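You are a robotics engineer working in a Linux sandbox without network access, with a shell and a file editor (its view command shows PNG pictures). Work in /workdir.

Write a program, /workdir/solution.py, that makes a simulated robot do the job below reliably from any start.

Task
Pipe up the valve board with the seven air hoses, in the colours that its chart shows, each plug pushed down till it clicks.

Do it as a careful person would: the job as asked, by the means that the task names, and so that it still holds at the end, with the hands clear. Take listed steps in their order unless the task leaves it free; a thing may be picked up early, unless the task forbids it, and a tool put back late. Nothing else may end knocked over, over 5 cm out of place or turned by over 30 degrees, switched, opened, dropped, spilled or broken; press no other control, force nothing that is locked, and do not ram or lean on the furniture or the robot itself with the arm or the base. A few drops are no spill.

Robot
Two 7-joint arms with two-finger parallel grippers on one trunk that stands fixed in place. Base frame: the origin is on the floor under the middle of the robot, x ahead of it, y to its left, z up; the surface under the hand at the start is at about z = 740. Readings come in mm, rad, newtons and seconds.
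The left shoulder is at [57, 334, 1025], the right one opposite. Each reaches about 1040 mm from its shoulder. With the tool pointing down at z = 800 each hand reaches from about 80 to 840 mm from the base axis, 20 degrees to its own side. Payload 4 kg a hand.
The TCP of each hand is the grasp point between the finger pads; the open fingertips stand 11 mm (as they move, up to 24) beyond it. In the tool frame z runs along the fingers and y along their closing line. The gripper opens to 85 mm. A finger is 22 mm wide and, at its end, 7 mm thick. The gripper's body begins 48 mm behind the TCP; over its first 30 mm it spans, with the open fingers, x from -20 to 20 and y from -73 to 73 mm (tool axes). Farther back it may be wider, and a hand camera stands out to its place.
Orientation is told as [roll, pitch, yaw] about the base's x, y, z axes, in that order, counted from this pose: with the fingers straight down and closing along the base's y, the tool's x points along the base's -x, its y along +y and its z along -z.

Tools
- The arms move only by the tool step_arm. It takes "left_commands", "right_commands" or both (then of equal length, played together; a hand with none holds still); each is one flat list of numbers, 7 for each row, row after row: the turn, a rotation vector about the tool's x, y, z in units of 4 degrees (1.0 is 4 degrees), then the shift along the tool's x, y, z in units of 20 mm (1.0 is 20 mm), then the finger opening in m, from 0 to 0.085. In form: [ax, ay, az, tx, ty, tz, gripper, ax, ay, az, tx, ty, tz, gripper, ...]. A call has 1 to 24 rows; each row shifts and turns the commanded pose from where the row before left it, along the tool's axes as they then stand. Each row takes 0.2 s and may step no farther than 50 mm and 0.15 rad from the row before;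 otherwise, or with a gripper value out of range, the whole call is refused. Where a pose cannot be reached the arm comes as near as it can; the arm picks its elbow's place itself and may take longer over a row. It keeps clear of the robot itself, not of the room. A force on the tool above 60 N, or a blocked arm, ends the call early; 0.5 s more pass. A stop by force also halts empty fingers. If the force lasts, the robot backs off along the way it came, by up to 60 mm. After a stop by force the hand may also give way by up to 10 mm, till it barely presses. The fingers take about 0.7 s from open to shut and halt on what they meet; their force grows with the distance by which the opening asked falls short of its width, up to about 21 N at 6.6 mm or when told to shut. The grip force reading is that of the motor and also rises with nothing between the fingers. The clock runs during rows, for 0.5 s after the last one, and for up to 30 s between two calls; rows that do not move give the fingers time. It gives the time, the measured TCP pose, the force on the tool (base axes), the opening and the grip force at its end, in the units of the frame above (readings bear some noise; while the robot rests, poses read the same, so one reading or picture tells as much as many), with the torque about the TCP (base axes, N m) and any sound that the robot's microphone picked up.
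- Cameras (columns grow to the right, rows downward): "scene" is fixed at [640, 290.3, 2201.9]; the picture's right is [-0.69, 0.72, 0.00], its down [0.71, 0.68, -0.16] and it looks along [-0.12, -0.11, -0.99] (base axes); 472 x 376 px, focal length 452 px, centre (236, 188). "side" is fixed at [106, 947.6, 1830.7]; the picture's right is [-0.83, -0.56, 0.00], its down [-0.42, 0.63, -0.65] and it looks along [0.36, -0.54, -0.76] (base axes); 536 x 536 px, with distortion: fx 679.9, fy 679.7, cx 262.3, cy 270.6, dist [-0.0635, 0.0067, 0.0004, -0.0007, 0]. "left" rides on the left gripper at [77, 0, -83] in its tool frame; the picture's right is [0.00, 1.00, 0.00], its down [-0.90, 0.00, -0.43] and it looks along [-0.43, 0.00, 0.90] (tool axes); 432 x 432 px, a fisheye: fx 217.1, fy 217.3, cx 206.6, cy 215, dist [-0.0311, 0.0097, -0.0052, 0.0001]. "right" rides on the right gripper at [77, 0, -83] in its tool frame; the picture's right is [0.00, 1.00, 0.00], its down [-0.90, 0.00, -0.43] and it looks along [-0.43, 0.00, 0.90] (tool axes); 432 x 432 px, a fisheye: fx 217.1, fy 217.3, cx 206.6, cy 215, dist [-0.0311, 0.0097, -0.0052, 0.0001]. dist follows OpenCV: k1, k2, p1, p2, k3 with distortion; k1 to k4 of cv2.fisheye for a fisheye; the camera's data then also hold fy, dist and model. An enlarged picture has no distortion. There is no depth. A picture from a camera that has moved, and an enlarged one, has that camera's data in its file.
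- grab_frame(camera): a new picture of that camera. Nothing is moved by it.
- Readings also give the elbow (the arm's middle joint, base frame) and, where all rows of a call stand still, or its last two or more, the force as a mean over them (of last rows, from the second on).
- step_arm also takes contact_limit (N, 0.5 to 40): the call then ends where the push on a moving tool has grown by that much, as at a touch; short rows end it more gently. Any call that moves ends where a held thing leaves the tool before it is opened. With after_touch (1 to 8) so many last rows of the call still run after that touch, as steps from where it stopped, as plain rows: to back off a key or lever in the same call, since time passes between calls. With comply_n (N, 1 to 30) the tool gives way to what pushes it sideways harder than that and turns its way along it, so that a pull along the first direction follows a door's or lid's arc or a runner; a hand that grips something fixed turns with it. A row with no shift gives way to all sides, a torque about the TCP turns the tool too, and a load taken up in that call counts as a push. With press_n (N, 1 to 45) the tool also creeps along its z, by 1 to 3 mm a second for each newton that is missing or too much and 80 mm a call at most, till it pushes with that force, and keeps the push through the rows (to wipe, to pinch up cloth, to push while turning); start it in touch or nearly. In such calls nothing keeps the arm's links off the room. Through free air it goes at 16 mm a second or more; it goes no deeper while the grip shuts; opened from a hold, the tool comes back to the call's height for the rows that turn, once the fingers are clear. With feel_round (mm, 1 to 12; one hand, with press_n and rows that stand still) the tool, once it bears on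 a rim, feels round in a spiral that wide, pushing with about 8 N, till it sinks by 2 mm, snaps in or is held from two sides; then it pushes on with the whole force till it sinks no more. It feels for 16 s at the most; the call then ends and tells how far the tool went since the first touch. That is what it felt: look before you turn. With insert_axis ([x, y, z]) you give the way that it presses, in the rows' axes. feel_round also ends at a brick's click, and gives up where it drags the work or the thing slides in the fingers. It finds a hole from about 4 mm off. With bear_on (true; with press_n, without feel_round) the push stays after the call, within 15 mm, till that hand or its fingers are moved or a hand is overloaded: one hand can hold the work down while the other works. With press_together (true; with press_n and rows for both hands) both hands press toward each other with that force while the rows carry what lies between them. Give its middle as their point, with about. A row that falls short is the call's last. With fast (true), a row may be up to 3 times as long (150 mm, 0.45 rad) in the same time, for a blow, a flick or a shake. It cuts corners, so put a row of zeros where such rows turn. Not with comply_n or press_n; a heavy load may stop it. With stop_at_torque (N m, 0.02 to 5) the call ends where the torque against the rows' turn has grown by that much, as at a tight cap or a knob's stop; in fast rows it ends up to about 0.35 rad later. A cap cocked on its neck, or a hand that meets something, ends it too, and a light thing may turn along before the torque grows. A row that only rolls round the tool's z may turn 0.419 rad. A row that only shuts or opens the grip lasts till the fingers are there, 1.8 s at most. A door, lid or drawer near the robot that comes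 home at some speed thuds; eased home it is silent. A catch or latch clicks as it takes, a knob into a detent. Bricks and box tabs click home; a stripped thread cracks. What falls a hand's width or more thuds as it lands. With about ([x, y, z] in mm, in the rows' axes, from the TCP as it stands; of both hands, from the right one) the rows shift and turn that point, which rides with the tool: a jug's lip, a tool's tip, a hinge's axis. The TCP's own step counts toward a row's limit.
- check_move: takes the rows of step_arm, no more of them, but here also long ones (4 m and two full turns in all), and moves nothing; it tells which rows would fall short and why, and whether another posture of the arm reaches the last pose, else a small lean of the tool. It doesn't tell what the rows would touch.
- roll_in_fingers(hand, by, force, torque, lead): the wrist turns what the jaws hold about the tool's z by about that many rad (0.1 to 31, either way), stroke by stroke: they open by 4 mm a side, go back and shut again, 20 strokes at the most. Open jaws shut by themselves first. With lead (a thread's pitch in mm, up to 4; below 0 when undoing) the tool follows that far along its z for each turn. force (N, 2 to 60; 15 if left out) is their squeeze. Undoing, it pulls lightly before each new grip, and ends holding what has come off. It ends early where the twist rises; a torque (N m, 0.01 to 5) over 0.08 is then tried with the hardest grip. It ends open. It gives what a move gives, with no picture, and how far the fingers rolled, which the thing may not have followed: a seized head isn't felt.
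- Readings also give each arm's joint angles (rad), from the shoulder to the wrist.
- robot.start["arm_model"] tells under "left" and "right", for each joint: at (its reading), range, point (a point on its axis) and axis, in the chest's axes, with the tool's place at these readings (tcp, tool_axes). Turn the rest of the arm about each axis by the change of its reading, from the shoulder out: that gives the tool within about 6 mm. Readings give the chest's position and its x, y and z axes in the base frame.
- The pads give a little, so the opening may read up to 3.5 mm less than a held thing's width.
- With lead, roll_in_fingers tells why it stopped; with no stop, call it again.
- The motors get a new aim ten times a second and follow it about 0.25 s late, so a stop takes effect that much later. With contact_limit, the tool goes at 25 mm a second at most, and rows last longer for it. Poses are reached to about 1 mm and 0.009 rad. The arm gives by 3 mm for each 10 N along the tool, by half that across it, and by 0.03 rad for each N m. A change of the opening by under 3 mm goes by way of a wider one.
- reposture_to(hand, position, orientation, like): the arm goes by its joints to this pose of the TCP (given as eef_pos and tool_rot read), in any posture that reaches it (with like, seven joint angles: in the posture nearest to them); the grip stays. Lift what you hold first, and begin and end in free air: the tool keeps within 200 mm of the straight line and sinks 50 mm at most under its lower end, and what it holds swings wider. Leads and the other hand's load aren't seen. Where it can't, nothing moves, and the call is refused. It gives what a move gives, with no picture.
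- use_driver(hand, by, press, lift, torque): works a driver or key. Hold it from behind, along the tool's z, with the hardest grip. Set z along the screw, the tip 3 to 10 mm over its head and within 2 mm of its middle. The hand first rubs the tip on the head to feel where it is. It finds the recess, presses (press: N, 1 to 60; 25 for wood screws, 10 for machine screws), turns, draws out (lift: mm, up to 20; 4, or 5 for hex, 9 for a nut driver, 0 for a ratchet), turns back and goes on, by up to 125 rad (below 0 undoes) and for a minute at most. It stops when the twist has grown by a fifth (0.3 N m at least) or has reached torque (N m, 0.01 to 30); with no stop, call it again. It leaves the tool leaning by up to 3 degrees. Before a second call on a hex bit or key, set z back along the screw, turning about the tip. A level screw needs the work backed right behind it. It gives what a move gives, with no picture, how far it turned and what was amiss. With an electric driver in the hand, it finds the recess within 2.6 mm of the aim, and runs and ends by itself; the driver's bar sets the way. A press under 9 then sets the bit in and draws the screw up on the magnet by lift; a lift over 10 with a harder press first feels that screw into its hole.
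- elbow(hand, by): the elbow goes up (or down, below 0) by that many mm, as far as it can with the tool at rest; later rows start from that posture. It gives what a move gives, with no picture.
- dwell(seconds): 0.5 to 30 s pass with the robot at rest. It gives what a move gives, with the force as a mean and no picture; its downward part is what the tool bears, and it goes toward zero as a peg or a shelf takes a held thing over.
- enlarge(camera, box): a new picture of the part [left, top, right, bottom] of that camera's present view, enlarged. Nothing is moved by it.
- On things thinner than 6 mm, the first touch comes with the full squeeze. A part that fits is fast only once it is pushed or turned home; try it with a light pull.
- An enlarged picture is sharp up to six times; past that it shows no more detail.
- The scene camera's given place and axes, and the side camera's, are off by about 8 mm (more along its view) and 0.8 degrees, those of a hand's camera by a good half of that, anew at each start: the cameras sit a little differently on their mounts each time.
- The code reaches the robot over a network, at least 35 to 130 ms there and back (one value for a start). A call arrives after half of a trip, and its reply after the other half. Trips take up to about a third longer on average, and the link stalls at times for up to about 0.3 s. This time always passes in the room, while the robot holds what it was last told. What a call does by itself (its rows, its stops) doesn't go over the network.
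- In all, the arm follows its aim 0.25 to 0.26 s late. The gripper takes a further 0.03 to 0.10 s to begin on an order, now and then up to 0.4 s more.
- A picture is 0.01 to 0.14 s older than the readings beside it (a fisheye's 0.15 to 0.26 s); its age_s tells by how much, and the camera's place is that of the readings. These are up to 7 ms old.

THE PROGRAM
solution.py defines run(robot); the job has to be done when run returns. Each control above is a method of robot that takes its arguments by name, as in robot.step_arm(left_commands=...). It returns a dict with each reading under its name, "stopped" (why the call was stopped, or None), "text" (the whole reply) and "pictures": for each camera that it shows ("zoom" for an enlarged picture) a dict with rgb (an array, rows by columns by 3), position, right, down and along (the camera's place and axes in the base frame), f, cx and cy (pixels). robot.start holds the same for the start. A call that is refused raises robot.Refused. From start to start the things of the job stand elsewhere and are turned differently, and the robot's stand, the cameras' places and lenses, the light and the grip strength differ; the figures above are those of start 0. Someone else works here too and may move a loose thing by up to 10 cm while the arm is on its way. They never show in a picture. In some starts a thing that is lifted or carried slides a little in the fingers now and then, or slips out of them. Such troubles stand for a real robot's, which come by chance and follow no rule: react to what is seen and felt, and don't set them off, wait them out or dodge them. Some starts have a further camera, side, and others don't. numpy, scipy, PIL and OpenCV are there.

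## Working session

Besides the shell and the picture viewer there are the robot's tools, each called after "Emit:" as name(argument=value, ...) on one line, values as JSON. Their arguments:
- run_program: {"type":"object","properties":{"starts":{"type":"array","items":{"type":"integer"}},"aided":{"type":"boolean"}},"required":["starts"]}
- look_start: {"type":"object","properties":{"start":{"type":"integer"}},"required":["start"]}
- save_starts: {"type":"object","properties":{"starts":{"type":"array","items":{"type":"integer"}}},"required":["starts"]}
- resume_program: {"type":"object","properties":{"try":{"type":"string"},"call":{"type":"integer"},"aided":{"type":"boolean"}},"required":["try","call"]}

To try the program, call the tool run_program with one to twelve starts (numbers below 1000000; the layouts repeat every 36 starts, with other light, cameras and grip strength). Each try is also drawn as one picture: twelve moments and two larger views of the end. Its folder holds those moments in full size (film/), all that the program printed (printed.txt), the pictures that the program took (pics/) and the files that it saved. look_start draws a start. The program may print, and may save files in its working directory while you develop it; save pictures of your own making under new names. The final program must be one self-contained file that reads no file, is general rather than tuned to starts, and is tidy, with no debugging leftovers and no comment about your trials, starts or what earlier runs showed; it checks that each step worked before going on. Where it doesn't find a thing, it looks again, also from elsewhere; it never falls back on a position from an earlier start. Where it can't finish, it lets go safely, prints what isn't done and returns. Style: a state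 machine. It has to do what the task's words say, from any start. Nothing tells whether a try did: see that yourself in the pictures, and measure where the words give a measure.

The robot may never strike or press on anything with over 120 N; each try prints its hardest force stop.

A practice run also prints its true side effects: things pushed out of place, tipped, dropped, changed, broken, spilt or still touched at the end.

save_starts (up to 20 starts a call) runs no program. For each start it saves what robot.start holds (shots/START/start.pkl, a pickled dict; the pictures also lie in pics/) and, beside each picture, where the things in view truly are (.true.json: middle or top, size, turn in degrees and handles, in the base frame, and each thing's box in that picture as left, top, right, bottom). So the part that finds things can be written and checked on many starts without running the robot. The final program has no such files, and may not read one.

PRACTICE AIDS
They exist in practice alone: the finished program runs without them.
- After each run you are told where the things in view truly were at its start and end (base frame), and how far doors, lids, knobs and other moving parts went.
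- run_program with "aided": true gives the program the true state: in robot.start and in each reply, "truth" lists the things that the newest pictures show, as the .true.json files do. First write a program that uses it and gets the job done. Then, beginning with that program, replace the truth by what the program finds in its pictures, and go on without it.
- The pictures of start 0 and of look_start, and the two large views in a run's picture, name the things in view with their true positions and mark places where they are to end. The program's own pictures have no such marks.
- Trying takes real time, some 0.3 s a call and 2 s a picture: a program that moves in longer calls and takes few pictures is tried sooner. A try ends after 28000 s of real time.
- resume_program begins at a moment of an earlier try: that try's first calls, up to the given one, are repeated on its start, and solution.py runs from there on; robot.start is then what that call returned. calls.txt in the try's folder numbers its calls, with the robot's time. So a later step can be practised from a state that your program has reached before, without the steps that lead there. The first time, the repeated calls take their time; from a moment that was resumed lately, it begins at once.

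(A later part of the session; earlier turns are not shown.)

```bash
cd /workdir && cat src/a_geometry.py src/e_plan.py
```

```text
"""Pipes up the valve board with its seven air hoses. Lengths are in mm and angles in degrees."""

import copy
import itertools

import cv2
import numpy as np
from scipy.optimize import least_squares
from scipy.spatial.transform import Rotation

DEG = np.pi / 180
UP = np.array([0.0, 0.0, 1.0])
HANDS = ("left", "right")
OTHER = {"left": "right", "right": "left"}
SIDE = {"left": 1, "right": -1}

# The chart, in the order of work: each line's valve port, its other port, its hose's colour, and the hand for the valve.
CHART = [("2A", "RAM OUT", "blue", "left"), ("2B", "RAM BACK", "white", "right"), ("1B", "SLIDE BACK", "white", "left"),
         ("1A", "SLIDE OUT", "blue", "left"), ("3A", "CLAMP OUT", "blue", "right"), ("P", "AIR", "red", "left"),
         ("3B", "CLAMP BACK", "white", "right")]

# The board: x and y from port 2A (x toward the chart), z as in the base frame.
TABLE_Z = 740.0
PLATE_Z = 750.0
PLATE = (-245.0, 45.0, -185.0, 190.0)
PORTS = {"P": (0, 155, 789), "1A": (0, 100, 789), "1B": (0, 60, 789), "2A": (0, 0, 789),
         "2B": (0, -40, 789), "3A": (0, -100, 789), "3B": (0, -140, 789),
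         "AIR": (-124, 155.3, 796.7), "RAM OUT": (-99, 80, 799), "RAM BACK": (-184, 80, 799),
         "SLIDE OUT": (-99, -20, 799), "SLIDE BACK": (-164, -20, 799),
         "CLAMP OUT": (-99, -120, 799), "CLAMP BACK": (-144, -120, 799)}
HOLE_R = 4.0
TABLE_FRONT = -315.0
WALL_Y = -610.0

WRIST_ROOM = 85.0  # what the wrist's middle keeps from the wall
WRIST = 310.0  # from the TCP back to the wrist
UPPER_ARM, FOREARM = 421.0, 314.0
REACH = 726.0  # the longest way from shoulder to wrist

# The hand camera in the tool frame: its place and its right, down and along axes as columns.
CAMERA_AT = np.array([77.0, 0.0, -83.0])
CAMERA_AXES = np.array([[0, -0.9026, -0.4305], [1, 0, 0], [0, -0.4305, 0.9026]])


def unit(v):
    v = np.asarray(v, float)
    return v / np.linalg.norm(v, axis=-1, keepdims=True)


def length(v):
    return float(np.linalg.norm(v))


def turn(vector):
    return Rotation.from_rotvec(vector).as_matrix()


def turn_vector(matrix):
    return Rotation.from_matrix(matrix).as_rotvec()


def angle_between(a, b):
    return float(np.degrees(np.arccos(np.clip(unit(a) @ unit(b), -1, 1))))


def heading(degrees):
    return np.array([np.cos(degrees * DEG), np.sin(degrees * DEG), 0.0])


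def azimuth(v):
    return float(np.degrees(np.arctan2(v[1], v[0])))


def tool_axes(angles):
    """The tool's axes for [roll, pitch, yaw] in degrees."""
    return Rotation.from_euler("xyz", angles, degrees=True).as_matrix() * [-1, 1, -1]


def pose(point, pitch, yaw, tool_point=(0, 0, 0), roll=0.0):
    """The pose [x, y, z, roll, pitch, yaw] that brings a point of the tool to a point of the room."""
    angles = [roll, pitch, yaw]
    return np.r_[np.asarray(point, float) - tool_axes(angles) @ tool_point, angles]


def pose_of(position, axes, yaw):
    """The pose for a TCP and the tool's axes, its yaw on the turn nearest to a given one."""
    angles = Rotation.from_matrix(axes * [-1, 1, -1]).as_euler("xyz", degrees=True)
    return on_turn(np.r_[position, angles], yaw)


def on_turn(q, yaw):
    return np.r_[q[:5], q[5] + 360 * np.round((yaw - q[5]) / 360)]


def at_height(q, z):
    return np.r_[q[:2], z, q[3:]]


def drawn_back(q, by):
    return shifted(q, -by * tool_axes(q[3:])[:, 2])


def shifted(q, by):
    return q + np.r_[by, 0, 0, 0]


def wrist(q):
    return q[:3] - WRIST * tool_axes(q[3:])[:, 2]


class Board:
    """Where the valve board lies."""

    def __init__(self, x, y, yaw, z=0.0):
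        self.origin = np.array([x, y, z], float)
        self.yaw = yaw
        self.axes = turn(UP * yaw * DEG)

    def to_base(self, points):
        return np.asarray(points, float) @ self.axes.T + self.origin

    def to_board(self, points):
        return (np.asarray(points, float) - self.origin) @ self.axes

    def port(self, name):
        return self.to_base(PORTS[name])

    def covers(self, points):
        x, y, _ = np.moveaxis(self.to_board(points), -1, 0)
        return (x > PLATE[0]) & (x < PLATE[1]) & (y > PLATE[2]) & (y < PLATE[3])

    def floor(self, points):
        """The height of the table or the plate under points."""
        return np.where(self.covers(points), PLATE_Z, TABLE_Z)


class View:
    """A hand camera's picture with the tool pose that it was taken from."""

    def __init__(self, picture, tcp, mount=(CAMERA_AT, CAMERA_AXES)):
        self.picture = picture
        self.rgb = picture["rgb"]
        self.f = picture["f"]
        self.focal = np.array([picture["f"], picture.get("fy", picture["f"])])
        self.centre = np.array([picture["cx"], picture["cy"]])
        self.fisheye = picture.get("model") == "fisheye"
        self.tcp = np.asarray(tcp, float)
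        self.tool = np.column_stack([picture[k] for k in ("right", "down", "along")]) @ CAMERA_AXES.T
        self.position = self.tcp + self.tool @ mount[0]
        self.axes = self.tool @ mount[1]

    def mounted(self, mount):
        return View(self.picture, self.tcp, mount)

    def project(self, points):
        d = (np.asarray(points, float) - self.position) @ self.axes
        if not self.fisheye:
            return self.centre + self.focal * d[..., :2] / np.maximum(d[..., 2:], 1e-3)
        r = np.maximum(np.hypot(d[..., 0], d[..., 1]), 1e-9)
        t = np.minimum(np.arctan2(r, d[..., 2]), 1.5)
        bent = t * np.polyval(np.r_[self.picture["dist"][::-1], 1], t * t)
        return self.centre + self.focal * d[..., :2] * (bent / r)[..., None]

    def rays(self):
        """For an enlarged picture: the line of sight of each pixel."""
        pixels = np.dstack(np.meshgrid(*map(np.arange, self.rgb.shape[1::-1]))) + 0.5
        return unit(np.dstack([(pixels - self.centre) / self.focal, np.ones(self.rgb.shape[:2])]) @ self.axes.T)

    def shows(self, pixels, margin=2):
        height, width = self.rgb.shape[:2]
        inside = np.all((pixels >= margin) & (pixels <= np.array([width, height]) - 1 - margin), axis=-1)
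        if self.fisheye:
            inside &= np.linalg.norm(pixels - self.centre, axis=-1) < 0.5 * width
        return inside

    def past_fingers(self, points):
        """Whether points are seen clear of the hand's own fingers."""
        d = (points - self.position) @ self.tool
        return d[..., 0] > -0.57 * d[..., 2]

    def in_frame(self, q):
        """This view in the frame of a tool at a pose."""
        view, axes = copy.copy(self), tool_axes(q[3:])
        view.position, view.axes = (self.position - q[:3]) @ axes, axes.T @ self.axes
        return view

    def sample(self, image, pixels):
        """Values of an image of this view at an array (rows, columns, 2) of pixel places."""
        places = (pixels - 0.5).astype(np.float32)
        return cv2.remap(image, places[..., 0], places[..., 1], cv2.INTER_LINEAR, borderMode=cv2.BORDER_REPLICATE)


def level_grid(low, high, z, cell):
    """Points of a level plane; rows run along x and columns along y."""
    x, y = np.meshgrid(np.arange(low[0], high[0], cell), np.arange(low[1], high[1], cell), indexing="ij")
    return np.dstack([x, y, np.full_like(x, z, dtype=float)])


# Ways to hold a plug, as its place in the tool frame.
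FINGER_END = 24.0
BY_BODY = Plug(None, (14, 0, FINGER_END - 6), (1, 0, 0))  # from above, to lift it off the table
SLANTED = Plug(None, (8.1, 0, FINGER_END + 9.2), (0.5, 0, 0.866))  # in the air, to push it in
TRAVEL_Z = 985.0  # an empty hand on its way over the board
HANGING_Z = 1270.0  # a hand from which a hose hangs clear of the board
CROSSING_Z = 970.0  # a plug's nose on its way over the hoses that are plugged in

# The station is where a plug hangs to be taken. Its nose and the hands' yaws there, for the left hand at the valve:
STATION = np.array([485.0, 30.0, 945.0])
VALVE_YAW, CYLINDER_YAW = 280.0, 15.0
HOISTED = 55.0  # how much higher the plug hangs while the other hand notes what lies behind the station
HOLDING_PITCH = 55.0  # of a hand that holds a plug by its body, so that the hose leaves it downward without a kink

# The hand in the tool frame: the corners of its half-open fingertips, and balls as x, y, z and radius.
FINGER_CORNERS = np.array([(x, y, FINGER_END) for x in (-11, 11) for y in (-17, 17)])
HAND_BALLS = np.array([(0, 9, 12, 10), (0, -9, 12, 10), (0, 20, -12, 13), (0, -20, -12, 13), (0, 30, -38, 16),
                       (0, -30, -38, 16), (0, 25, -65, 24), (0, -25, -65, 24), (0, 0, -105, 44), (77, 0, -90, 20),
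                       (-45, 0, -120, 18), (0, 0, -160, 48), (60, 25, -180, 25), (60, -25, -180, 25),
                       (0, 0, -230, 48), (0, 0, -310, 62)], float)

# What stands about, as boxes in the board's frame: the valves, the air block and cylinders, the bin, the tools, the wall.
BOXES = np.array([[(-30, -165, 700), (45, 180, 790)], [(-147, 132, 700), (-101, 178, 797)],
                  [(-225, 65, 700), (-85, 95, 799)], [(-205, -35, 700), (-85, -5, 799)],
                  [(-185, -135, 700), (-85, -105, 799)], [(115, 400, 700), (400, 700, 875)],
                  [(105, -700, 700), (400, -230, 860)], [(-900, -900, 0), (400, WALL_Y, 3000)]], float)


def hand_balls(q):
    return q[:3] + HAND_BALLS[:, :3] @ tool_axes(q[3:]).T


def hands_gap(a, b):
    """The least distance between two hands at their poses."""
    distances = np.linalg.norm(hand_balls(a)[:, None] - hand_balls(b), axis=2)
    return float((distances - HAND_BALLS[:, 3] - HAND_BALLS[:, 3:]).min())


def upright_pose(held, nose, yaw):
    """The pose that puts a held plug's nose at a point, its tip straight down."""
    return pose(nose, -held.slant, yaw, held.nose)


def dangling(held, q):
    """The plug at the other end of the hose, where it hangs from a plug that a hand holds at a pose."""
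    plug, dips = held.from_tool(q), (-90, -45, 0, 40, 90)
    behind, below = np.interp(plug.dip, dips, (0, 45, 70, 70, 44)), np.interp(plug.dip, dips, (412, 400, 368, 335, 308))
    return Plug(plug.colour, plug.at(-11.5) + np.sign(held.slant) * behind * heading(q[5]) - below * UP, -UP)


def viewing_poses(plug, yaw):
    """Two poses side by side from which a hand sees a hanging plug clear of its fingers."""
    return [pose(plug.nose + 125 * UP - 80 * heading(yaw) + aside * heading(yaw + 90), -40, yaw) for aside in (-60, 60)]


def taking_pose(plug, yaw, slant):
    """The pose near a yaw that has a hanging plug between the fingertips at a slant, leaning with it."""
    lean = np.clip(np.arctan2(plug.axis @ heading(yaw), -plug.axis[2]) / DEG, -25, 25)
    roll = np.clip(np.arcsin(plug.axis @ heading(yaw + 90)), -0.35, 0.35)
    axes = turn(heading(yaw) * roll) @ tool_axes([0, -slant - lean, yaw])
    return pose_of(plug.at(-10) - axes @ SLANTED.at(-10), axes, yaw)


def way_in(q):
    """The poses by which the open fingers come to a hanging plug."""
    near = shifted(drawn_back(q, 40), -15 * heading(q[5]))
    return [shifted(near, 30 * UP - 30 * heading(q[5])), near, q]


def rolled(q, start, end, share):
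    """A pose with the axes that a hand has on its way between two poses half a turn apart, rolling about its fingers."""
    roll = np.array([0, 0, -np.sign(end[5] - start[5]) * np.pi])
    first, last = tool_axes(start[3:]), tool_axes(end[3:]) @ turn(-roll)
    return pose_of(q[:3], first @ turn(share * turn_vector(first.T @ last)) @ turn(share * roll), q[5])


class Planner:
    """Chooses poses that the arms reach and that keep the hands clear of the things on the table."""

    def __init__(self, arms, board, seated):
        self.arms = arms
        self.board = board
        self.seated = seated
        self.chart_edge = {1: 60.0, -1: 60.0}

    def note_chart(self, view, side):
        """Notes how near the chart's foot comes to the hoses on one side of the board."""
        spots = level_grid((30, min(205 * side, 360 * side)), (170, max(205 * side, 360 * side)), TABLE_Z, 2.0)
        light = view.sample(likeness(view.rgb, "white"), view.project(self.board.to_base(spots))) > 0.4
        wide = cv2.morphologyEx(light.astype(np.uint8), cv2.MORPH_OPEN, np.ones((10, 10), np.uint8)) > 0
        self.chart_edge[side] = float(np.clip(spots[wide][:, 0].min(initial=150), 50, 150))

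    def room(self, q):
        """The least distance from the hand at a pose to anything but the table and the hoses."""
        centres = self.board.to_board(hand_balls(q))
        boxes = np.array([*BOXES, *(np.add(PORTS[port], [(-6, -6, 0), (6, 6, 45)]) for port in self.seated)])
        outside = np.maximum(np.maximum(boxes[:, 0] - centres[:, None], centres[:, None] - boxes[:, 1]), 0)
        gaps = np.linalg.norm(outside, axis=2).min(axis=1)
        x, y, z = centres.T
        edge = np.where(np.abs(y) < 200, 60, np.where(y > 0, self.chart_edge[1], self.chart_edge[-1]))
        chart = np.max([0.87 * (edge - x) + 0.5 * (z - TABLE_Z), np.abs(y) - 360, z - 1010], axis=0)
        return float((np.minimum(gaps, chart) - HAND_BALLS[:, 3]).min())

    def crowding(self, q):
        """How deep the hand at a pose reaches into the arches of the hoses that are plugged in."""
        angles = np.linspace(0.3, np.pi - 0.3, 9)[:, None]
        arches = [np.add(PORTS[a], np.subtract(PORTS[b], PORTS[a]) * (1 - np.cos(angles)) / 2) + UP * (35 + 70 * np.sin(angles))
                  for a, b, _, _ in CHART if a in self.seated and b in self.seated]
        centres = self.board.to_board(hand_balls(q))
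        return sum(max(20 - (np.linalg.norm(arch[:, None] - centres, axis=2) - HAND_BALLS[:, 3]).min(), 0) for arch in arches)

    def strain(self, hand, q):
        """Zero for an easy pose, growing as the arm nears its length, the end of a joint or a dead point."""
        span = self.arms.stretch(hand, q)
        _, lean, _, _, twist, fold, spin = self.arms.linkage[hand].plain(q) / DEG
        if not 300 < span < REACH or not 8 < self.arms.wound(hand, q) < 352 or fold > 113 or max(abs(twist), abs(spin)) > 172:
            return np.inf
        return (max(span - 660, 0) + max(400 - span, 0) + 3 * max(abs(spin) - 150, 0) + 3 * max(fold - 95, 0)
                + 3 * max(25 - fold, 0) + 8 * max(16 - lean, 0))

    def meeting(self, hand, q, other_q):
        """Zero while the two arms and hands at their poses keep well apart, growing as they near each other."""
        linkages = self.arms.linkage[hand], self.arms.linkage[OTHER[hand]]
        a, b = (linkage.line(linkage.plain(p)) for linkage, p in zip(linkages, (q, other_q)))
        return 1.5 * max(215 - np.linalg.norm(a[:, None] - b, axis=2).min(), 0) + 5 * max(35 - hands_gap(q, other_q), 0)

    def grasp_pose(self, hand, plug, roll):
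        """The pose in which a hand has a lying plug by its body."""
        askew = np.clip(plug.dip, -10, 24)
        q = pose(plug.nose, askew - plug.dip, azimuth(-plug.axis), BY_BODY.nose + [0.08 * abs(askew), 0, 0], roll)
        corners = q[:3] + FINGER_CORNERS @ tool_axes(q[3:]).T
        q[2] += max(np.max(self.board.floor(corners) + 0.8 - corners[:, 2]), 0)
        q = self.arms.unwound(hand, q)
        wound = self.arms.wound(hand, q)
        q[5] += SIDE[hand] * (np.clip(wound, 14, 346) - wound)
        return q

    def best_grasp(self, hand, plug):
        """The cost and the roll of the best way to take a lying plug."""
        options = []
        for roll in (0, 5, -5, 10, -10, 14, -14):
            q = self.grasp_pose(hand, plug, roll)
            room = self.room(q)
            cost = 0.5 * self.strain(hand, shifted(q, 25 * UP)) + 4 * abs(roll) + 5 * max(12 - room, 0)
            options.append((cost if room > -3 else np.inf, roll))
        return min(options)

    def best_hoist(self, hand, q):
        """An easy pose like a given one, turned a little or nearer to the robot, to lift a hose straight up to."""
        options = []
        for turned, back, inward in itertools.product((0, 15, 30, 45, 60), (0, 50, 100, 150), (0, 30, 60)):
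            other = self.arms.drawn_in(hand, q + [-back, -SIDE[hand] * inward, 0, 0, 0, SIDE[hand] * turned])
            options.append((self.strain(hand, other) + 0.5 * turned + length((other - q)[:2] * [0.5, 1.5]), other))
        return min(options, key=lambda option: option[0])[1]

    def best_insertion(self, hand, held, port, liked, shunned, other_q=None):
        """The yaw at which a hand best stands at a port: near one that is liked, away from those that are shunned."""
        options = []
        for turned in range(-100, 101, 10):
            q = upright_pose(held, self.board.port(port), liked + turned)
            above = shifted(q, (CROSSING_Z - PORTS[port][2]) * UP)
            strain = max(self.strain(hand, q), self.strain(hand, drawn_back(q, 70)), self.strain(hand, above))
            strain += 0 if other_q is None else self.meeting(hand, drawn_back(above, 40), other_q)
            room = min(self.room(q), self.room(drawn_back(q, 70)))
            options.append((0.5 * strain + turned ** 2 / 80 + 10 * max(6 - room, 0) + self.crowding(q)
                            + sum(40 for yaw in shunned if abs(yaw - q[5]) < 25), q[5]))
        cost, yaw = min(options)
        if cost == np.inf:
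            raise Trouble("the %s hand does not reach %s" % (hand, port))
        return yaw

    def best_side_view(self, hand, nose, other_q):
        """The pose from which an empty hand sees the other hand's plug from the side, or None."""
        options = []
        for yaw in SIDE[hand] * np.arange(240, 321, 10):
            q = self.arms.drawn_in(hand, pose(nose + 90 * UP - 150 * heading(yaw), -45, yaw))
            askew = abs(90 - angle_between(heading(yaw), heading(other_q[5])))
            options.append((0.5 * self.strain(hand, q) + self.meeting(hand, q, other_q) + askew ** 2 / 20, q))
        cost, q = min(options, key=lambda option: option[0])
        return q if cost < 120 else None

    def best_escort(self, hand, port, yaw):
        """While a hand plugs in at a yaw: the way from its plug to the other one, and the other hand's yaw."""
        other, options = OTHER[hand], []
        noses = [self.board.port(port), np.r_[self.board.port(port)[:2], CROSSING_Z]]
        offsets = (100, 225), (150, 190), (190, 150)
        for (back, up), toward, turned in itertools.product(offsets, (10, 25, 40), (0, 15, 30, 45)):
            way = up * UP - back * heading(SIDE[hand] * toward)
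            cost = 0.1 * abs(back - 150) + turned ** 2 / 60 + 1.5 * max(angle_between(way * [1, 1, 0], heading(yaw)) - 50, 0)
            for nose in noses:
                q = upright_pose(SLANTED, nose + way, SIDE[hand] * (toward - turned))
                cost += 0.3 * self.strain(other, q) + self.meeting(other, q, upright_pose(SLANTED, nose, yaw))
            options.append((cost, way, q[5]))
        return min(options, key=lambda option: option[0])[1:]
```

```bash
cd /workdir && cat src/d_arms.py && diff -r old/src_041 src | head -220
```

```text
class Trouble(Exception):
    """A step did not work."""


SETBACKS = (Trouble, ValueError, cv2.error)  # a picture that cannot be worked out counts as a step that did not work


class Linkage:
    """One arm's joints."""

    def __init__(self, start, hand):
        model, chest, axes = start["arm_model"][hand], np.array(start["chest position"]), np.array(start["chest axes"])
        self.zero = np.array(model["at"])
        self.points = chest + np.vstack([model["point"], model["tcp"]]) @ axes
        self.axes = np.vstack([model["axis"], model["tool_axes"]]) @ axes
        self.shoulder, self.side = self.points[1], SIDE[hand]

    def placed(self, joints):
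        """Points on the seven joints and the TCP; the joints' axes and the tool's."""
        points, axes = self.points.copy(), self.axes.copy()
        for i, change in enumerate(joints - self.zero):
            rotation = turn(axes[i] * change)
            points[i:] = (points[i:] - points[i]) @ rotation.T + points[i]
            axes[i:] = axes[i:] @ rotation.T
        return points, axes

    def follow(self, joints, q):
        """The joints after the least change that reaches a near pose."""
        for _ in range(3):
            points, axes = self.placed(joints)
            rates = np.r_[np.cross(axes[:7], points[7] - points[:7]).T / 1000, axes[:7].T]
            miss = np.r_[(q[:3] - points[7]) / 1000, turn_vector(tool_axes(q[3:]) @ axes[7:])]
            joints = joints + rates.T @ np.linalg.solve(rates @ rates.T + 1e-4 * np.eye(6), miss)
        return joints

    def plain(self, q):
        """About the joints that reach a pose with the elbow straight up."""
        to_wrist = wrist(q) - self.shoulder
        span, ahead = np.clip(length(to_wrist), 200, REACH), unit(to_wrist * [1, 1, 0])
        lean = np.arccos(unit(to_wrist)[2]) - np.arccos((span ** 2 + UPPER_ARM ** 2 - FOREARM ** 2) / (2 * span * UPPER_ARM))
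        bend = np.arccos((span ** 2 - UPPER_ARM ** 2 - FOREARM ** 2) / (2 * UPPER_ARM * FOREARM))
        along, left = ahead * np.sin(lean + bend) + UP * np.cos(lean + bend), np.cross(UP, ahead)
        hand = np.array([np.cross(left, along), left, along]) @ tool_axes(q[3:]) * [-1, -1, 1]
        twist, fold, spin = np.arctan2(hand[1, 2], hand[0, 2]), np.arccos(hand[2, 2]), np.arctan2(hand[2, 1], -hand[2, 0])
        return np.array([-self.side * azimuth(ahead) * DEG, lean, 0, bend, self.side * twist, fold, self.side * spin])

    def line(self, joints):
        """Points along the middle of the arm."""
        points = self.placed(joints)[0]
        corners = points[1], points[3], points[5], (points[5] + points[7]) / 2
        return np.vstack([np.linspace(a, b, 6) for a, b in zip(corners, corners[1:])])


class Arms:
    """Moves the two hands through poses [x, y, z, roll, pitch, yaw], with the yaw counted on past a half turn."""

    def __init__(self, robot):
        self.robot = robot
        self.reading = robot.start
        self.aim = {hand: np.zeros(6) for hand in HANDS}
        self.grip = {hand: 85.0 for hand in HANDS}
        self.mount = {hand: (CAMERA_AT, CAMERA_AXES) for hand in HANDS}
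        self.linkage = {hand: Linkage(robot.start, hand) for hand in HANDS}
        self.shoulder = {hand: self.linkage[hand].shoulder for hand in HANDS}
        self.heard = ""  # since the last move began
        self.popped = False  # whether a plug was ever heard to come out of its port
        self.steady = True
        self.wall_y = -np.inf
        for hand in HANDS:
            self.take_bearings(hand)

    def note(self, *words):
        pass

    def read(self, reply):
        self.reading = reply
        self.heard += " ".join(line for line in reply["text"].splitlines() if "heard" in line)
        self.popped |= "pop" in self.heard

    def take_bearings(self, hand):
        """Takes the measured pose as the aim, its yaw on the turn that the last joint stands in."""
        q = self.measured(hand)
        self.aim[hand][5] = self.bearing(hand, q) + SIDE[hand] * (180 - self.joints(hand)[6] / DEG)
        self.aim[hand] = self.measured(hand)

    def bearing(self, hand, q):
        return azimuth(wrist(q) - self.shoulder[hand])

    def wound(self, hand, q):
        """How far into its turn the last joint stands at a pose: it goes from 5 to 355 degrees."""
        return SIDE[hand] * (q[5] - self.bearing(hand, q))

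    def unwound(self, hand, q):
        """The same pose with its yaw on the turn that the last joint can reach."""
        return np.r_[q[:5], q[5] - SIDE[hand] * 360 * (self.wound(hand, q) // 360)]

    def measured(self, hand):
        return on_turn(np.r_[self.reading[hand + "_eef_pos"], np.degrees(self.reading[hand + "_tool_rot"])], self.aim[hand][5])

    def point(self, hand, tool_point):
        q = self.measured(hand)
        return q[:3] + tool_axes(q[3:]) @ tool_point

    def opening(self, hand):
        return self.reading[hand + "_opening"]

    def force(self, hand):
        return np.array(self.reading[hand + "_wrist_force"])

    def tracks(self, ways, speed):
        """Rows of poses along the hands' waypoints, which they pass together, easing in and out."""
        ways = {hand: np.vstack([self.aim[hand], way]) for hand, way in ways.items()}
        rows = {}
        for hand, way in ways.items():
            step = np.diff(way, axis=0)
            turned = np.hypot(np.abs(step[:, 3]) + np.abs(step[:, 5]), step[:, 4])
            rows[hand] = np.maximum(np.linalg.norm(step[:, :3], axis=1) / (0.2 * speed), turned / 8)
        marks = np.r_[0, np.cumsum(np.max(list(rows.values()), axis=0) + 1e-6)]
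        longest = marks[-1]
        pace = np.ones(int(np.ceil(longest + (1.1 if longest > 2 else 0))))
        if longest > 2:
            pace[[0, -1]] = 0.5, 0.4
        share = np.cumsum(pace) / pace.sum()
        return {hand: np.column_stack([np.interp(share * longest, marks, column) for column in way.T])
                for hand, way in ways.items()}

    def commands(self, tracks):
        commands = {}
        for hand, track in tracks.items():
            rows = []
            for a, b in zip(np.vstack([self.aim[hand], track]), track):
                axes = tool_axes(a[3:])
                turned, moved = turn_vector(axes.T @ tool_axes(b[3:])), (b[:3] - a[:3]) @ axes
                rows += [*turned / (4 * DEG), *moved / 20, self.grip[hand] / 1000]
            commands[hand + "_commands"] = [float(value) for value in rows]
        return commands

    def move(self, speed=230.0, options=None, **ways):
        """Follows the waypoints; tells whether the hands got to their ends."""
        tracks = self.tracks(ways, speed)
        self.heard, self.steady = "", False
        for first in range(0, len(next(iter(tracks.values()))), 24):
            part = {hand: track[first:first + 24] for hand, track in tracks.items()}
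            try:
                self.read(self.robot.step_arm(**self.commands(part), **(options or {})))
            except self.robot.Refused as refusal:
                raise Trouble("a move was refused: %s" % refusal)
            cut_short = bool(self.reading["stopped"]) or "out of reach" in self.reading["text"]
            for hand, track in part.items():
                self.aim[hand] = track[-1]
                if cut_short:
                    self.take_bearings(hand)
            if cut_short:
                return False
        return True

    def go(self, speed=230.0, options=None, **ways):
        if not self.move(speed, options, **ways):
            raise Trouble("a hand was stopped on its way: " + (self.reading["stopped"] or "out of reach"))

    def settle(self, hand, q, within=0.6):
        """Steps off what a move has left between the tool and a pose."""
        for _ in range(2):
            miss = self.measured(hand) - q
            if length(miss[:3]) < within and length(miss[3:]) < 0.6:
                break
            self.aim[hand] = self.measured(hand)
            self.go(**{hand: q})

    def feel_down(self, hand, force, radius):
        """Presses the tool straight down and feels round for a hole."""
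        down = -UP @ tool_axes(self.aim[hand][3:])
        self.move(options={"press_n": force, "feel_round": radius, "insert_axis": down.tolist()}, **{hand: self.aim[hand]})
        self.take_bearings(hand)

    def set_grip(self, hand, opening):
        self.grip[hand] = opening
        self.move(**{hand: self.aim[hand]})

    def joints(self, hand):
        return np.array(self.reading[hand + "_joint angles"])

    def swing(self, hand, q):
        """Goes through free air to a pose by the joints, ending with the elbow up; where that is refused, by rows."""
        like = self.linkage[hand].follow(self.linkage[hand].plain(q), q)
        if np.abs(like - self.joints(hand)).max() < 0.03:
            return
        self.steady = False
        try:
            self.read(self.robot.reposture_to(hand=hand, position=q[:3].tolist(), like=like.tolist(),
                                              orientation=(((q[3:] + 180) % 360 - 180) * DEG).tolist()))
        except self.robot.Refused as refusal:
            self.note("refused", hand, q, refusal)
            self.go(160, **{hand: [self.drawn_in(hand, step) for step in np.linspace(self.aim[hand], q, 7)[1:]]})
        self.take_bearings(hand)
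        if self.reading["stopped"] or length(self.aim[hand][:3] - q[:3]) > 20:
            raise Trouble("the %s arm did not get to its pose" % hand)

    def travel(self, hand, q, height):
        """Rises to a height, crosses over, by the joints where the hand turns far, and comes down to a pose."""
        start, end = (self.drawn_in(hand, at_height(p, max(p[2], height))) for p in (self.aim[hand], q))
        if length(end[3:] - start[3:]) < 35:
            return self.go(**{hand: [start, end, q]})
        if start[2] > self.aim[hand][2] + 5:
            self.go(**{hand: start})
        self.swing(hand, end)
        if end[2] > q[2]:
            self.go(**{hand: q})

    def part(self):
        """Moves the hands apart where the arms have come too near each other; a low hand goes no lower."""
        a, b = (self.linkage[hand].line(self.joints(hand)) for hand in HANDS)
        i, j = np.unravel_index(np.linalg.norm(a[:, None] - b, axis=2).argmin(), (len(a), len(b)))
        for hand in sorted(HANDS, key=lambda hand: -self.aim[hand][2]):
            q = shifted(self.aim[hand], 45 * SIDE[hand] * unit(a[i] - b[j]))
            self.move(100, **{hand: self.drawn_in(hand, at_height(q, max(q[2], min(self.aim[hand][2], 1000))))})

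    def wait(self, seconds):
        self.read(self.robot.dwell(seconds=seconds))
        self.steady = True

    def look(self, hand, point=None, half=50):
        """The hand camera's whole picture, or the enlarged part of it round a point, once the arms are at rest."""
        if not self.steady:
            self.wait(0.5)
        if point is None:
            picture = self.robot.grab_frame(camera=hand)["pictures"][hand]
        else:
            whole = View(self.robot.start["pictures"][hand], np.zeros(3))
            q = self.measured(hand)
            whole.position, whole.axes = self.point(hand, self.mount[hand][0]), tool_axes(q[3:]) @ self.mount[hand][1]
            u, v = np.clip(whole.project(point), half, np.array(whole.rgb.shape[1::-1]) - half).astype(int).tolist()
            picture = self.robot.enlarge(camera=hand, box=[u - half, v - half, u + half, v + half])["pictures"]["zoom"]
        return View(picture, self.reading[hand + "_eef_pos"], self.mount[hand])

    def stretch(self, hand, q):
        """Distance from shoulder to wrist at a pose."""
        return length(wrist(q) - self.shoulder[hand])

    def drawn_in(self, hand, q):
        """The pose, shifted off the wall and toward the shoulder as far as the wrist's size and the arm's length ask."""
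        toward = unit((self.shoulder[hand] - q[:3]) * [1, 1, 0])
        for step in range(0, 400, 5):
            nearer = shifted(q, step * toward)
            nearer[1] += max(self.wall_y + WRIST_ROOM - wrist(nearer)[1], 0)
            if self.stretch(hand, nearer) < REACH - 8 or length((self.shoulder[hand] - nearer[:3])[:2]) < 200:
                break
        return nearer
diff -r old/src_041/a_geometry.py src/a_geometry.py
181,183c181,184
<     def in_tool_frame(self):
<         view = copy.copy(self)
<         view.position, view.axes = (self.position - self.tcp) @ self.tool, self.tool.T @ self.axes
---
>     def in_frame(self, q):
>         """This view in the frame of a tool at a pose."""
>         view, axes = copy.copy(self), tool_axes(q[3:])
>         view.position, view.axes = (self.position - q[:3]) @ axes, axes.T @ self.axes
diff -r old/src_041/c_hanging.py src/c_hanging.py
36c36
<     return 0.6 * edge_scores(steps[..., :3]) + 0.4 * np.mean(outline / (np.abs(outline) + 0.12), axis=1)
---
>     return 0.6 * edge_scores(steps[..., :3], WHOLE_PLUG) + 0.4 * np.mean(outline / (np.abs(outline) + 0.12), axis=1)
diff -r old/src_041/c_held.py src/c_held.py
3,6c3,4
< # The edges of a plug that is seen from behind and aside. Rims: station, radius, weight, and whether the side toward
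< # the hose is the lighter one (1) or may be either (0). Sides: two stations and a radius.
< RIMS = ((11.6, 2.9, 0.6, 0), (-0.6, 6.6, 1.5, 0), (-26.7, 6.0, 0.7, 1), (-28.3, 5.9, 0.7, 0), (-28.1, 3.7, 0.7, 0),
<         (-34.7, 3.35, 1.5, 1))
---
> # The edges of a plug that is seen from behind or aside. Rims: station and radius. Sides: two stations and a radius.
> RIMS = ((11.6, 2.9), (-0.6, 6.6), (-26.7, 6.0), (-28.3, 5.9), (-28.1, 3.7), (-34.7, 3.35))
7a6,8
> LIGHTER_BEHIND = np.array([0, 0, 1, 0, 0, 1] + [0] * 8)  # the edges whose side toward the hose is the lighter one
> WHOLE_PLUG = np.array([0.6, 1.5, 0.7, 0.7, 0.7, 1.5] + [0.35] * 8)  # the edges' weights in a look between the fingers
> PLUG_FRONT = np.array([1.0, 1.5, 0, 0, 0, 0, 1.0, 1.0, 0.7, 0.7, 0, 0, 0, 0])  # and in a look past one of them
13c14
<     edges = [(np.c_[zero + s, r * np.cos(angles), r * np.sin(angles)], np.c_[zero + 1, zero, zero]) for s, r, _, _ in RIMS]
---
>     edges = [(np.c_[zero + s, r * np.cos(angles), r * np.sin(angles)], np.c_[zero + 1, zero, zero]) for s, r in RIMS]
29c30
< def edge_scores(steps):
---
> def edge_scores(steps, weights):
31,32c32
<     weights, signed = np.r_[np.array(RIMS)[:, 2:], [(0.35, 0)] * 2 * len(SIDES)].T
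<     sizes = np.linalg.norm(steps, axis=2) * (steps.sum(axis=2) * signed >= 0)
---
>     sizes = np.linalg.norm(steps, axis=2) * (steps.sum(axis=2) * LIGHTER_BEHIND >= 0)
44,48c44,46
< def fit_held(view, held):
<     """The plug in the fingers, where it may have slid along itself or turned since it was last seen."""
<     view, chance = view.in_tool_frame(), np.random.default_rng(0)
<     sight = unit((held.middle - view.position) * [1, 0, 1])
<     ways = np.array([sight[::-1] * [1, 0, -1], sight, [0, 1, 0]])
---
> def best_place(held, ways, grid, rate, firmness):
>     """Seeks a held plug's best rated place over a grid of shifts along three ways and changes of slant, then more finely."""
>     chance = np.random.default_rng(0)
58,59c56,58
<         return (surprise(along, 1.5) + surprise(np.linalg.norm(shifts - along[:, None] * held.axis, axis=1), 0.7)
<                 + surprise(np.linalg.norm(axes - held.axis, axis=1), 4 * DEG))
---
>         across = np.linalg.norm(shifts - along[:, None] * held.axis, axis=1)
>         turned = np.linalg.norm(axes - held.axis, axis=1) / DEG
>         return firmness * np.log1p(np.square([along / 1.5, across / 0.7, turned / 4])).sum(axis=0)
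61c60
<     x = np.array(list(itertools.product(0.35 * np.arange(-30, 31), range(-12, 13, 3), [0], range(-30, 31, 2))), float)
---
>     x = np.array(list(itertools.product(*grid)), float)
64c63
<         scores = edge_scores(edge_steps(view, log_picture(view.rgb), *places(x), gap))
---
>         scores = rate(*places(x), gap)
70a70,91
> 
> 
> def fit_held(view, held):
>     """The plug in a hand's own picture, where it may have slid along itself or turned since it was last seen."""
>     def rate(noses, axes, gap):
>         return edge_scores(edge_steps(view, log_picture(view.rgb), noses, axes, gap), WHOLE_PLUG)
> 
>     sight = unit((held.middle - view.position) * [1, 0, 1])
>     ways = np.array([sight[::-1] * [1, 0, -1], sight, [0, 1, 0]])
>     return best_place(held, ways, (0.35 * np.arange(-30, 31), range(-12, 13, 3), [0], range(-30, 31, 2)), rate, 0.02)
> 
> 
> def fit_from_side(view, held):
>     """The plug in the other hand's picture, where its tip and the coloured front of its body stand out beyond the fingers."""
>     def rate(noses, axes, gap):
>         aside = unit(np.cross(axes, view.position - noses))
>         spots = np.stack([noses - 1.7 * axes + x * aside + y * np.cross(aside, axes) for x, y in ((-4, 5), (0, 6), (4, 5))], 1)
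>         tint = np.minimum(view.sample(likeness(view.rgb, held.colour), view.project(spots)) / 0.4, 1).mean(axis=1)
>         return edge_scores(edge_steps(view, log_picture(view.rgb), noses, axes, gap), PLUG_FRONT) * (0.3 + 0.7 * tint)
> 
>     ways, steps = np.array([held.axis, held.axis[::-1] * [1, 0, -1], [0, 0, 0]]), 0.7 * np.arange(-12, 13)
>     return best_place(held, ways, (steps, steps, [0], range(-24, 49, 4)), rate, 0.004)
diff -r old/src_041/e_plan.py src/e_plan.py
173a174,183
>     def best_side_view(self, hand, nose, other_q):
>         """The pose from which an empty hand sees the other hand's plug from the side, or None."""
>         options = []
>         for yaw in SIDE[hand] * np.arange(240, 321, 10):
>             q = self.arms.drawn_in(hand, pose(nose + 90 * UP - 150 * heading(yaw), -45, yaw))
>             askew = abs(90 - angle_between(heading(yaw), heading(other_q[5])))
>             options.append((0.5 * self.strain(hand, q) + self.meeting(hand, q, other_q) + askew ** 2 / 20, q))
>         cost, q = min(options, key=lambda option: option[0])
>         return q if cost < 120 else None
> 
diff -r old/src_041/f_job.py src/f_job.py
70a71,75
>     def view_of_plug(self, hand, camera, half):
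>         """What a camera shows of the plug in a hand, in that hand's frame."""
>         view = self.arms.look(camera, self.arms.point(hand, self.held[hand].middle), half)
>         return view.in_frame(self.arms.measured(hand))
> 
73c78,83
<         return fit_held(self.arms.look(hand, self.arms.point(hand, self.held[hand].middle)), self.held[hand])
---
>         return fit_held(self.view_of_plug(hand, hand, 50), self.held[hand])
> 
>     def check_from_side(self, hand):
>         """The other hand's camera tells what a hand's own hardly shows: how deep and how slanted its plug sits."""
>         own, side = self.view_of_plug(hand, hand, 50), self.view_of_plug(hand, OTHER[hand], 36)
>         self.note("side", hand, own, side)
438,441c448,455
<         crossing = [np.r_[place[:2], CROSSING_Z] for place in (self.nose(hand), port)]
<         for speed, places in ((160, crossing), (100, [port + 20 * UP])):
<             self.carry(speed, **{hand: [self.upright(hand, place) for place in places],
<                                  other: [self.upright(other, place + escort) for place in places]})
---
> 
>         def ways(*places):
>             return {hand: [self.upright(hand, place) for place in places],
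>                     other: [self.upright(other, place + escort) for place in places]}
> 
>         self.carry(160, **ways(*(np.r_[place[:2], CROSSING_Z] for place in (self.nose(hand), port))))
>         self.check_from_side(hand)
>         self.carry(100, **ways(port + 20 * UP))
448a463,466
>         q = self.planner.best_side_view(OTHER[hand], self.nose(hand), self.arms.aim[hand])
>         if q is not None:
>             self.arms.travel(OTHER[hand], q, TRAVEL_Z)
>             self.check_from_side(hand)
506d523
<         self.note("peek")
511,512d527
<         self.rest(hand)
<         self.note("peek")
568a584
>         self.note("peek")
```

```bash
cd /workdir && cat dev/s3.py dev/s2.py dev/lib.py py; ls runs | tail -30; cat dev/all.sh; grep -n "fit_from_side\|fit_held" dev/fake.py
```

```text
from s1 import *
import sys
from multiprocessing import Pool
S=[s for s in samples(sys.argv[1] if len(sys.argv)>1 else '059_*') if s['port'] not in [l[0] for l in CHART]]
def one(i):
    s=S[i]; h=s['held']; base=fit_from_side(s['side'],h); sight=unit((h.middle-s['own'].position)*[1,0,1]); out=[]
    for d,a in ((7,10),(-7,-10),(-6,-35),(5,-12)):
        ax=np.array([np.sin((h.slant+a)*DEG),0,np.cos((h.slant+a)*DEG)]); p=Plug(h.colour,h.middle+d*sight+14*ax,ax); f=fit_from_side(s['side'],p)
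        out.append((length(f.at(6)-base.at(6)),f.slant-base.slant,f.score))
    return base,out
if __name__=='__main__':
    R=Pool(4).map(one,range(len(S))); bad=0
    for s,(b,o) in zip(S,R):
        h=s['held']; off=length(b.at(6)-h.at(6))
        if off>2.5 or b.score<0.5 or max(x[0] for x in o)>1 or max(abs(x[1]) for x in o)>5: print(s['run'][9:],s['port'],'%.1f %+.0f %.2f'%(off,b.slant-h.slant,b.score),np.round(o,2).tolist())
    print(np.percentile([b.score for b,_ in R],[0,10,50]),np.percentile([abs(x[1]) for _,o in R for x in o],[50,90]))
from s1 import *
import re,sys
S=[s for s in samples(sys.argv[1] if len(sys.argv)>1 else '059_*') if s['port'] not in [l[0] for l in CHART]]; ims=[]; E=[]
for s in S:
    t0=time.time(); h=s['held']; side=fit_from_side(s['side'],h); own=fit_held(s['own'],side); own0=fit_held(s['own'],h); dt=time.time()-t0
    M=tool_axes([0,-h.slant,0]); d=lambda p:(M@(p.at(6)-h.at(6)))[[0,2]]
    log=open('/workdir/runs/%s/notes.txt'%s['run']).read().splitlines(); yaw=[float(re.search(r'cylinder .* (-?\d+) -?\d+$',l)[1]) for l in log if int(l.split()[0])>=s['call'] and ' cylinder ' in l][0]
    ins=[l for l in log if int(l.split()[0])>s['call'] and re.search(r' (felt|pushed) '+s['port'],l)][0]; v=np.array(re.search(r'\[([^\]]*)\]',ins)[1].split(),float); along=-v@heading(yaw)
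    tr=(M@((np.array(s['truth']['centre'])-s['q'][:3])@tool_axes(s['q'][3:])-side.at(-11.5)))[[0,2]] if s['truth'] else None
    E.append([along,d(side)[0],d(own)[0],d(own0)[0]])
    print(s['run'][9:],'%-10s'%s['port'],'side',np.round(d(side),1),'%+3.0f %.2f'%(side.slant-h.slant,side.score),'own',np.round(d(own),1),'%+3.0f %.2f/%.2f'%(own.slant-h.slant,own.score,own0.score),'| hole %+.1f'%along,'' if tr is None else 'T-side %s'%np.round(tr,1))
    ims.append(overlay(s['side'],[(side,(0,255,0))],185,90))
tile(ims,7); E=np.array(E); print(dt,'sd none/side/own/own0',E[:,0].std(),[(E[:,0]-E[:,i]).std() for i in (1,2,3)],[(E[:,0]-E[:,i]).mean() for i in (1,2,3)])
import glob,pickle,json,time
_src=''.join(open(f).read() for f in sorted(glob.glob('/workdir/src/[a-y]_*.py')))
open('/tmp/lib_all.py','w').write(_src)
exec(compile(_src,'/tmp/lib_all.py','exec'),globals())
def shot(i): return pickle.load(open('/workdir/shots/%d/start.pkl'%i,'rb'))
def tile(ims,n,name='/workdir/v/m.png'):
    ims=list(ims)
    while len(ims)%n: ims.append(np.zeros_like(ims[0]))
    cv2.imwrite(name,np.vstack([np.hstack(ims[i:i+n]) for i in range(0,len(ims),n)])[...,::-1])
np.set_printoptions(linewidth=200,suppress=True,precision=2)
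def views_of(path):
    log=pickle.load(open(path,'rb')); out=[]; last=log[0][2]
    for n,k,r in log:
        if 'left_eef_pos' in r: last=r
        if n in('grab_frame','enlarge') and k['camera'] in HANDS:
            v=View(list(r['pictures'].values())[0],last[k['camera']+'_eef_pos']); v.hand=k['camera']; v.truth=r.get('truth'); v.reading=last; out.append(v)
    return out
def draw(v,plugs,scale=1,im=None):
    im=cv2.resize(v.rgb,None,fx=scale,fy=scale,interpolation=cv2.INTER_CUBIC) if im is None else im
    for p in plugs:
        for u in v.project(body_outline(p,v.position)[0])*scale: cv2.circle(im,(int(u[0]),int(u[1])),1 if scale*v.f>500 else 0,(0,255,0),-1)
        u=v.project(p.at(12))*scale; cv2.circle(im,(int(u[0]),int(u[1])),2,(255,255,0),-1)
    return im
#!/bin/bash
044_start111
045_start111
047_start111
048_start111
049_start111
050_start111
051_start111
052_start112
052_start113
052_start114
052_start115
052_start116
052_start117
052_start118
052_start119
052_start120
052_start121
052_start122
052_start123
054_start114
055_start114
056_start114
057_start114
058_start114
059_start111
059_start112
059_start114
059_start116
059_start79
059_start98
cd /workdir/dev; (python3 fake.py $(seq -s, 0 17) $@ > /tmp/f1 & python3 fake.py $(seq -s, 18 35) $@ > /tmp/f2; wait); cat /tmp/f1 /tmp/f2 | grep -v "^All" | grep -v "rep[0-9]* $" | cut -c1-260
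75:lib.clutter=lambda *a:0; lib.landings=lambda *a:[18]; lib.fit_held=lambda v,p,*a:same(0,p); lib.fit_from_side=lambda v,p,*a:same(0,p); lib.find_hole=lambda *a:1
```

```bash
cd /workdir && sed -n 1,90p src/c_plugs.py
```

```text
# A plug, along its axis from the front of its coloured body (its nose).
TIP_LENGTH, TIP_R = 12.0, 4.0
BODY_LENGTH, BODY_R = 28.0, 6.5
FERRULE_LENGTH, FERRULE_R = 7.0, 3.75
HOSE_LENGTH = 350.0
LYING_Z = TABLE_Z + BODY_R
COLOURS = ("red", "blue", "white")


class Plug:
    """A plug's colour, its nose and the direction in which its tip points."""

    def __init__(self, colour, nose, axis, score=0.0):
        self.colour = colour
        self.nose = np.asarray(nose, float)
        self.axis = unit(axis)
        self.score = score

    def at(self, station):
        return self.nose + station * self.axis

    @property
    def middle(self):
        return self.at(-BODY_LENGTH / 2)

    @property
    def level(self):
        """The direction of the tip as seen from above."""
        return unit(self.axis * [1, 1, 0])

    def from_tool(self, q):
        """This plug, given in the frame of a tool at a pose, in the base frame."""
        return Plug(self.colour, q[:3] + tool_axes(q[3:]) @ self.nose, tool_axes(q[3:]) @ self.axis, self.score)

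    def to_tool(self, q):
        return Plug(self.colour, (self.nose - q[:3]) @ tool_axes(q[3:]), self.axis @ tool_axes(q[3:]), self.score)

    def shifted(self, by):
        return Plug(self.colour, self.nose + by, self.axis, self.score)

    def dipped(self, dip):
        axis = self.level * np.cos(dip * DEG) - UP * np.sin(dip * DEG)
        return Plug(self.colour, self.middle + axis * BODY_LENGTH / 2, axis)

    def centred(self):
        """In a tool's frame: as the closing fingers leave it."""
        return Plug(self.colour, self.nose * [1, 0, 1], self.axis * [1, 0, 1])

    def grounded(self, board, eye):
        """In the base frame: moved along its line of sight onto the table or the plate, unless it is well above them."""
        ends = np.array([self.at(station) for station in (TIP_LENGTH, 0, -BODY_LENGTH)])
        gap = np.min(ends[:, 2] - np.array([TIP_R, BODY_R, BODY_R]) * np.cos(self.dip * DEG) - board.floor(ends))
        return self.shifted(-gap * (eye - self.nose) / (eye - self.nose)[2]) if gap < 4 else self

    @property
    def slant(self):
        """In a tool's frame: the angle from the fingers' direction toward the camera."""
        return float(np.degrees(np.arctan2(self.axis[0], self.axis[2])))

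    @property
    def dip(self):
        """In the base frame: how far the tip points below the level."""
        return float(np.degrees(np.arcsin(-self.axis[2])))


def likeness(rgb, colour):
    """How much each pixel looks like a hose colour: 0 for the table, about 1 for a plug."""
    red, green, blue = np.moveaxis(rgb.astype(np.float32), -1, 0)
    if colour == "red":
        return np.maximum(red - np.maximum(green, blue) - 10, 0) / 130
    if colour == "blue":
        return np.maximum(blue - red - 15, 0) / 120
    least, most = np.minimum(np.minimum(red, green), blue), np.maximum(np.maximum(red, green), blue)
    return np.maximum(least - np.maximum(most - least - 20, 0) - 80, 0) / 140


def plug_masks(yaw, cell):
    """Filters about the middle of a plug's body that lies along a yaw: its quarters, and its surroundings."""
    half = int(24 / cell)
    spots = np.dstack(np.mgrid[-half:half + 1, -half:half + 1]) * cell
    along, across = spots @ heading(yaw)[:2], spots @ heading(yaw + 90)[:2]

    def box(a, b, c, d):
        mask = (np.clip(np.minimum(along - a, b - along) / cell + 0.5, 0, 1)
                * np.clip(np.minimum(across - c, d - across) / cell + 0.5, 0, 1))
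        return (mask / mask.sum()).astype(np.float32)

    quarters = [box(a, a + 10, c, c + 3) for a in (-12.5, 2.5) for c in (-5.5, 2.5)]
```

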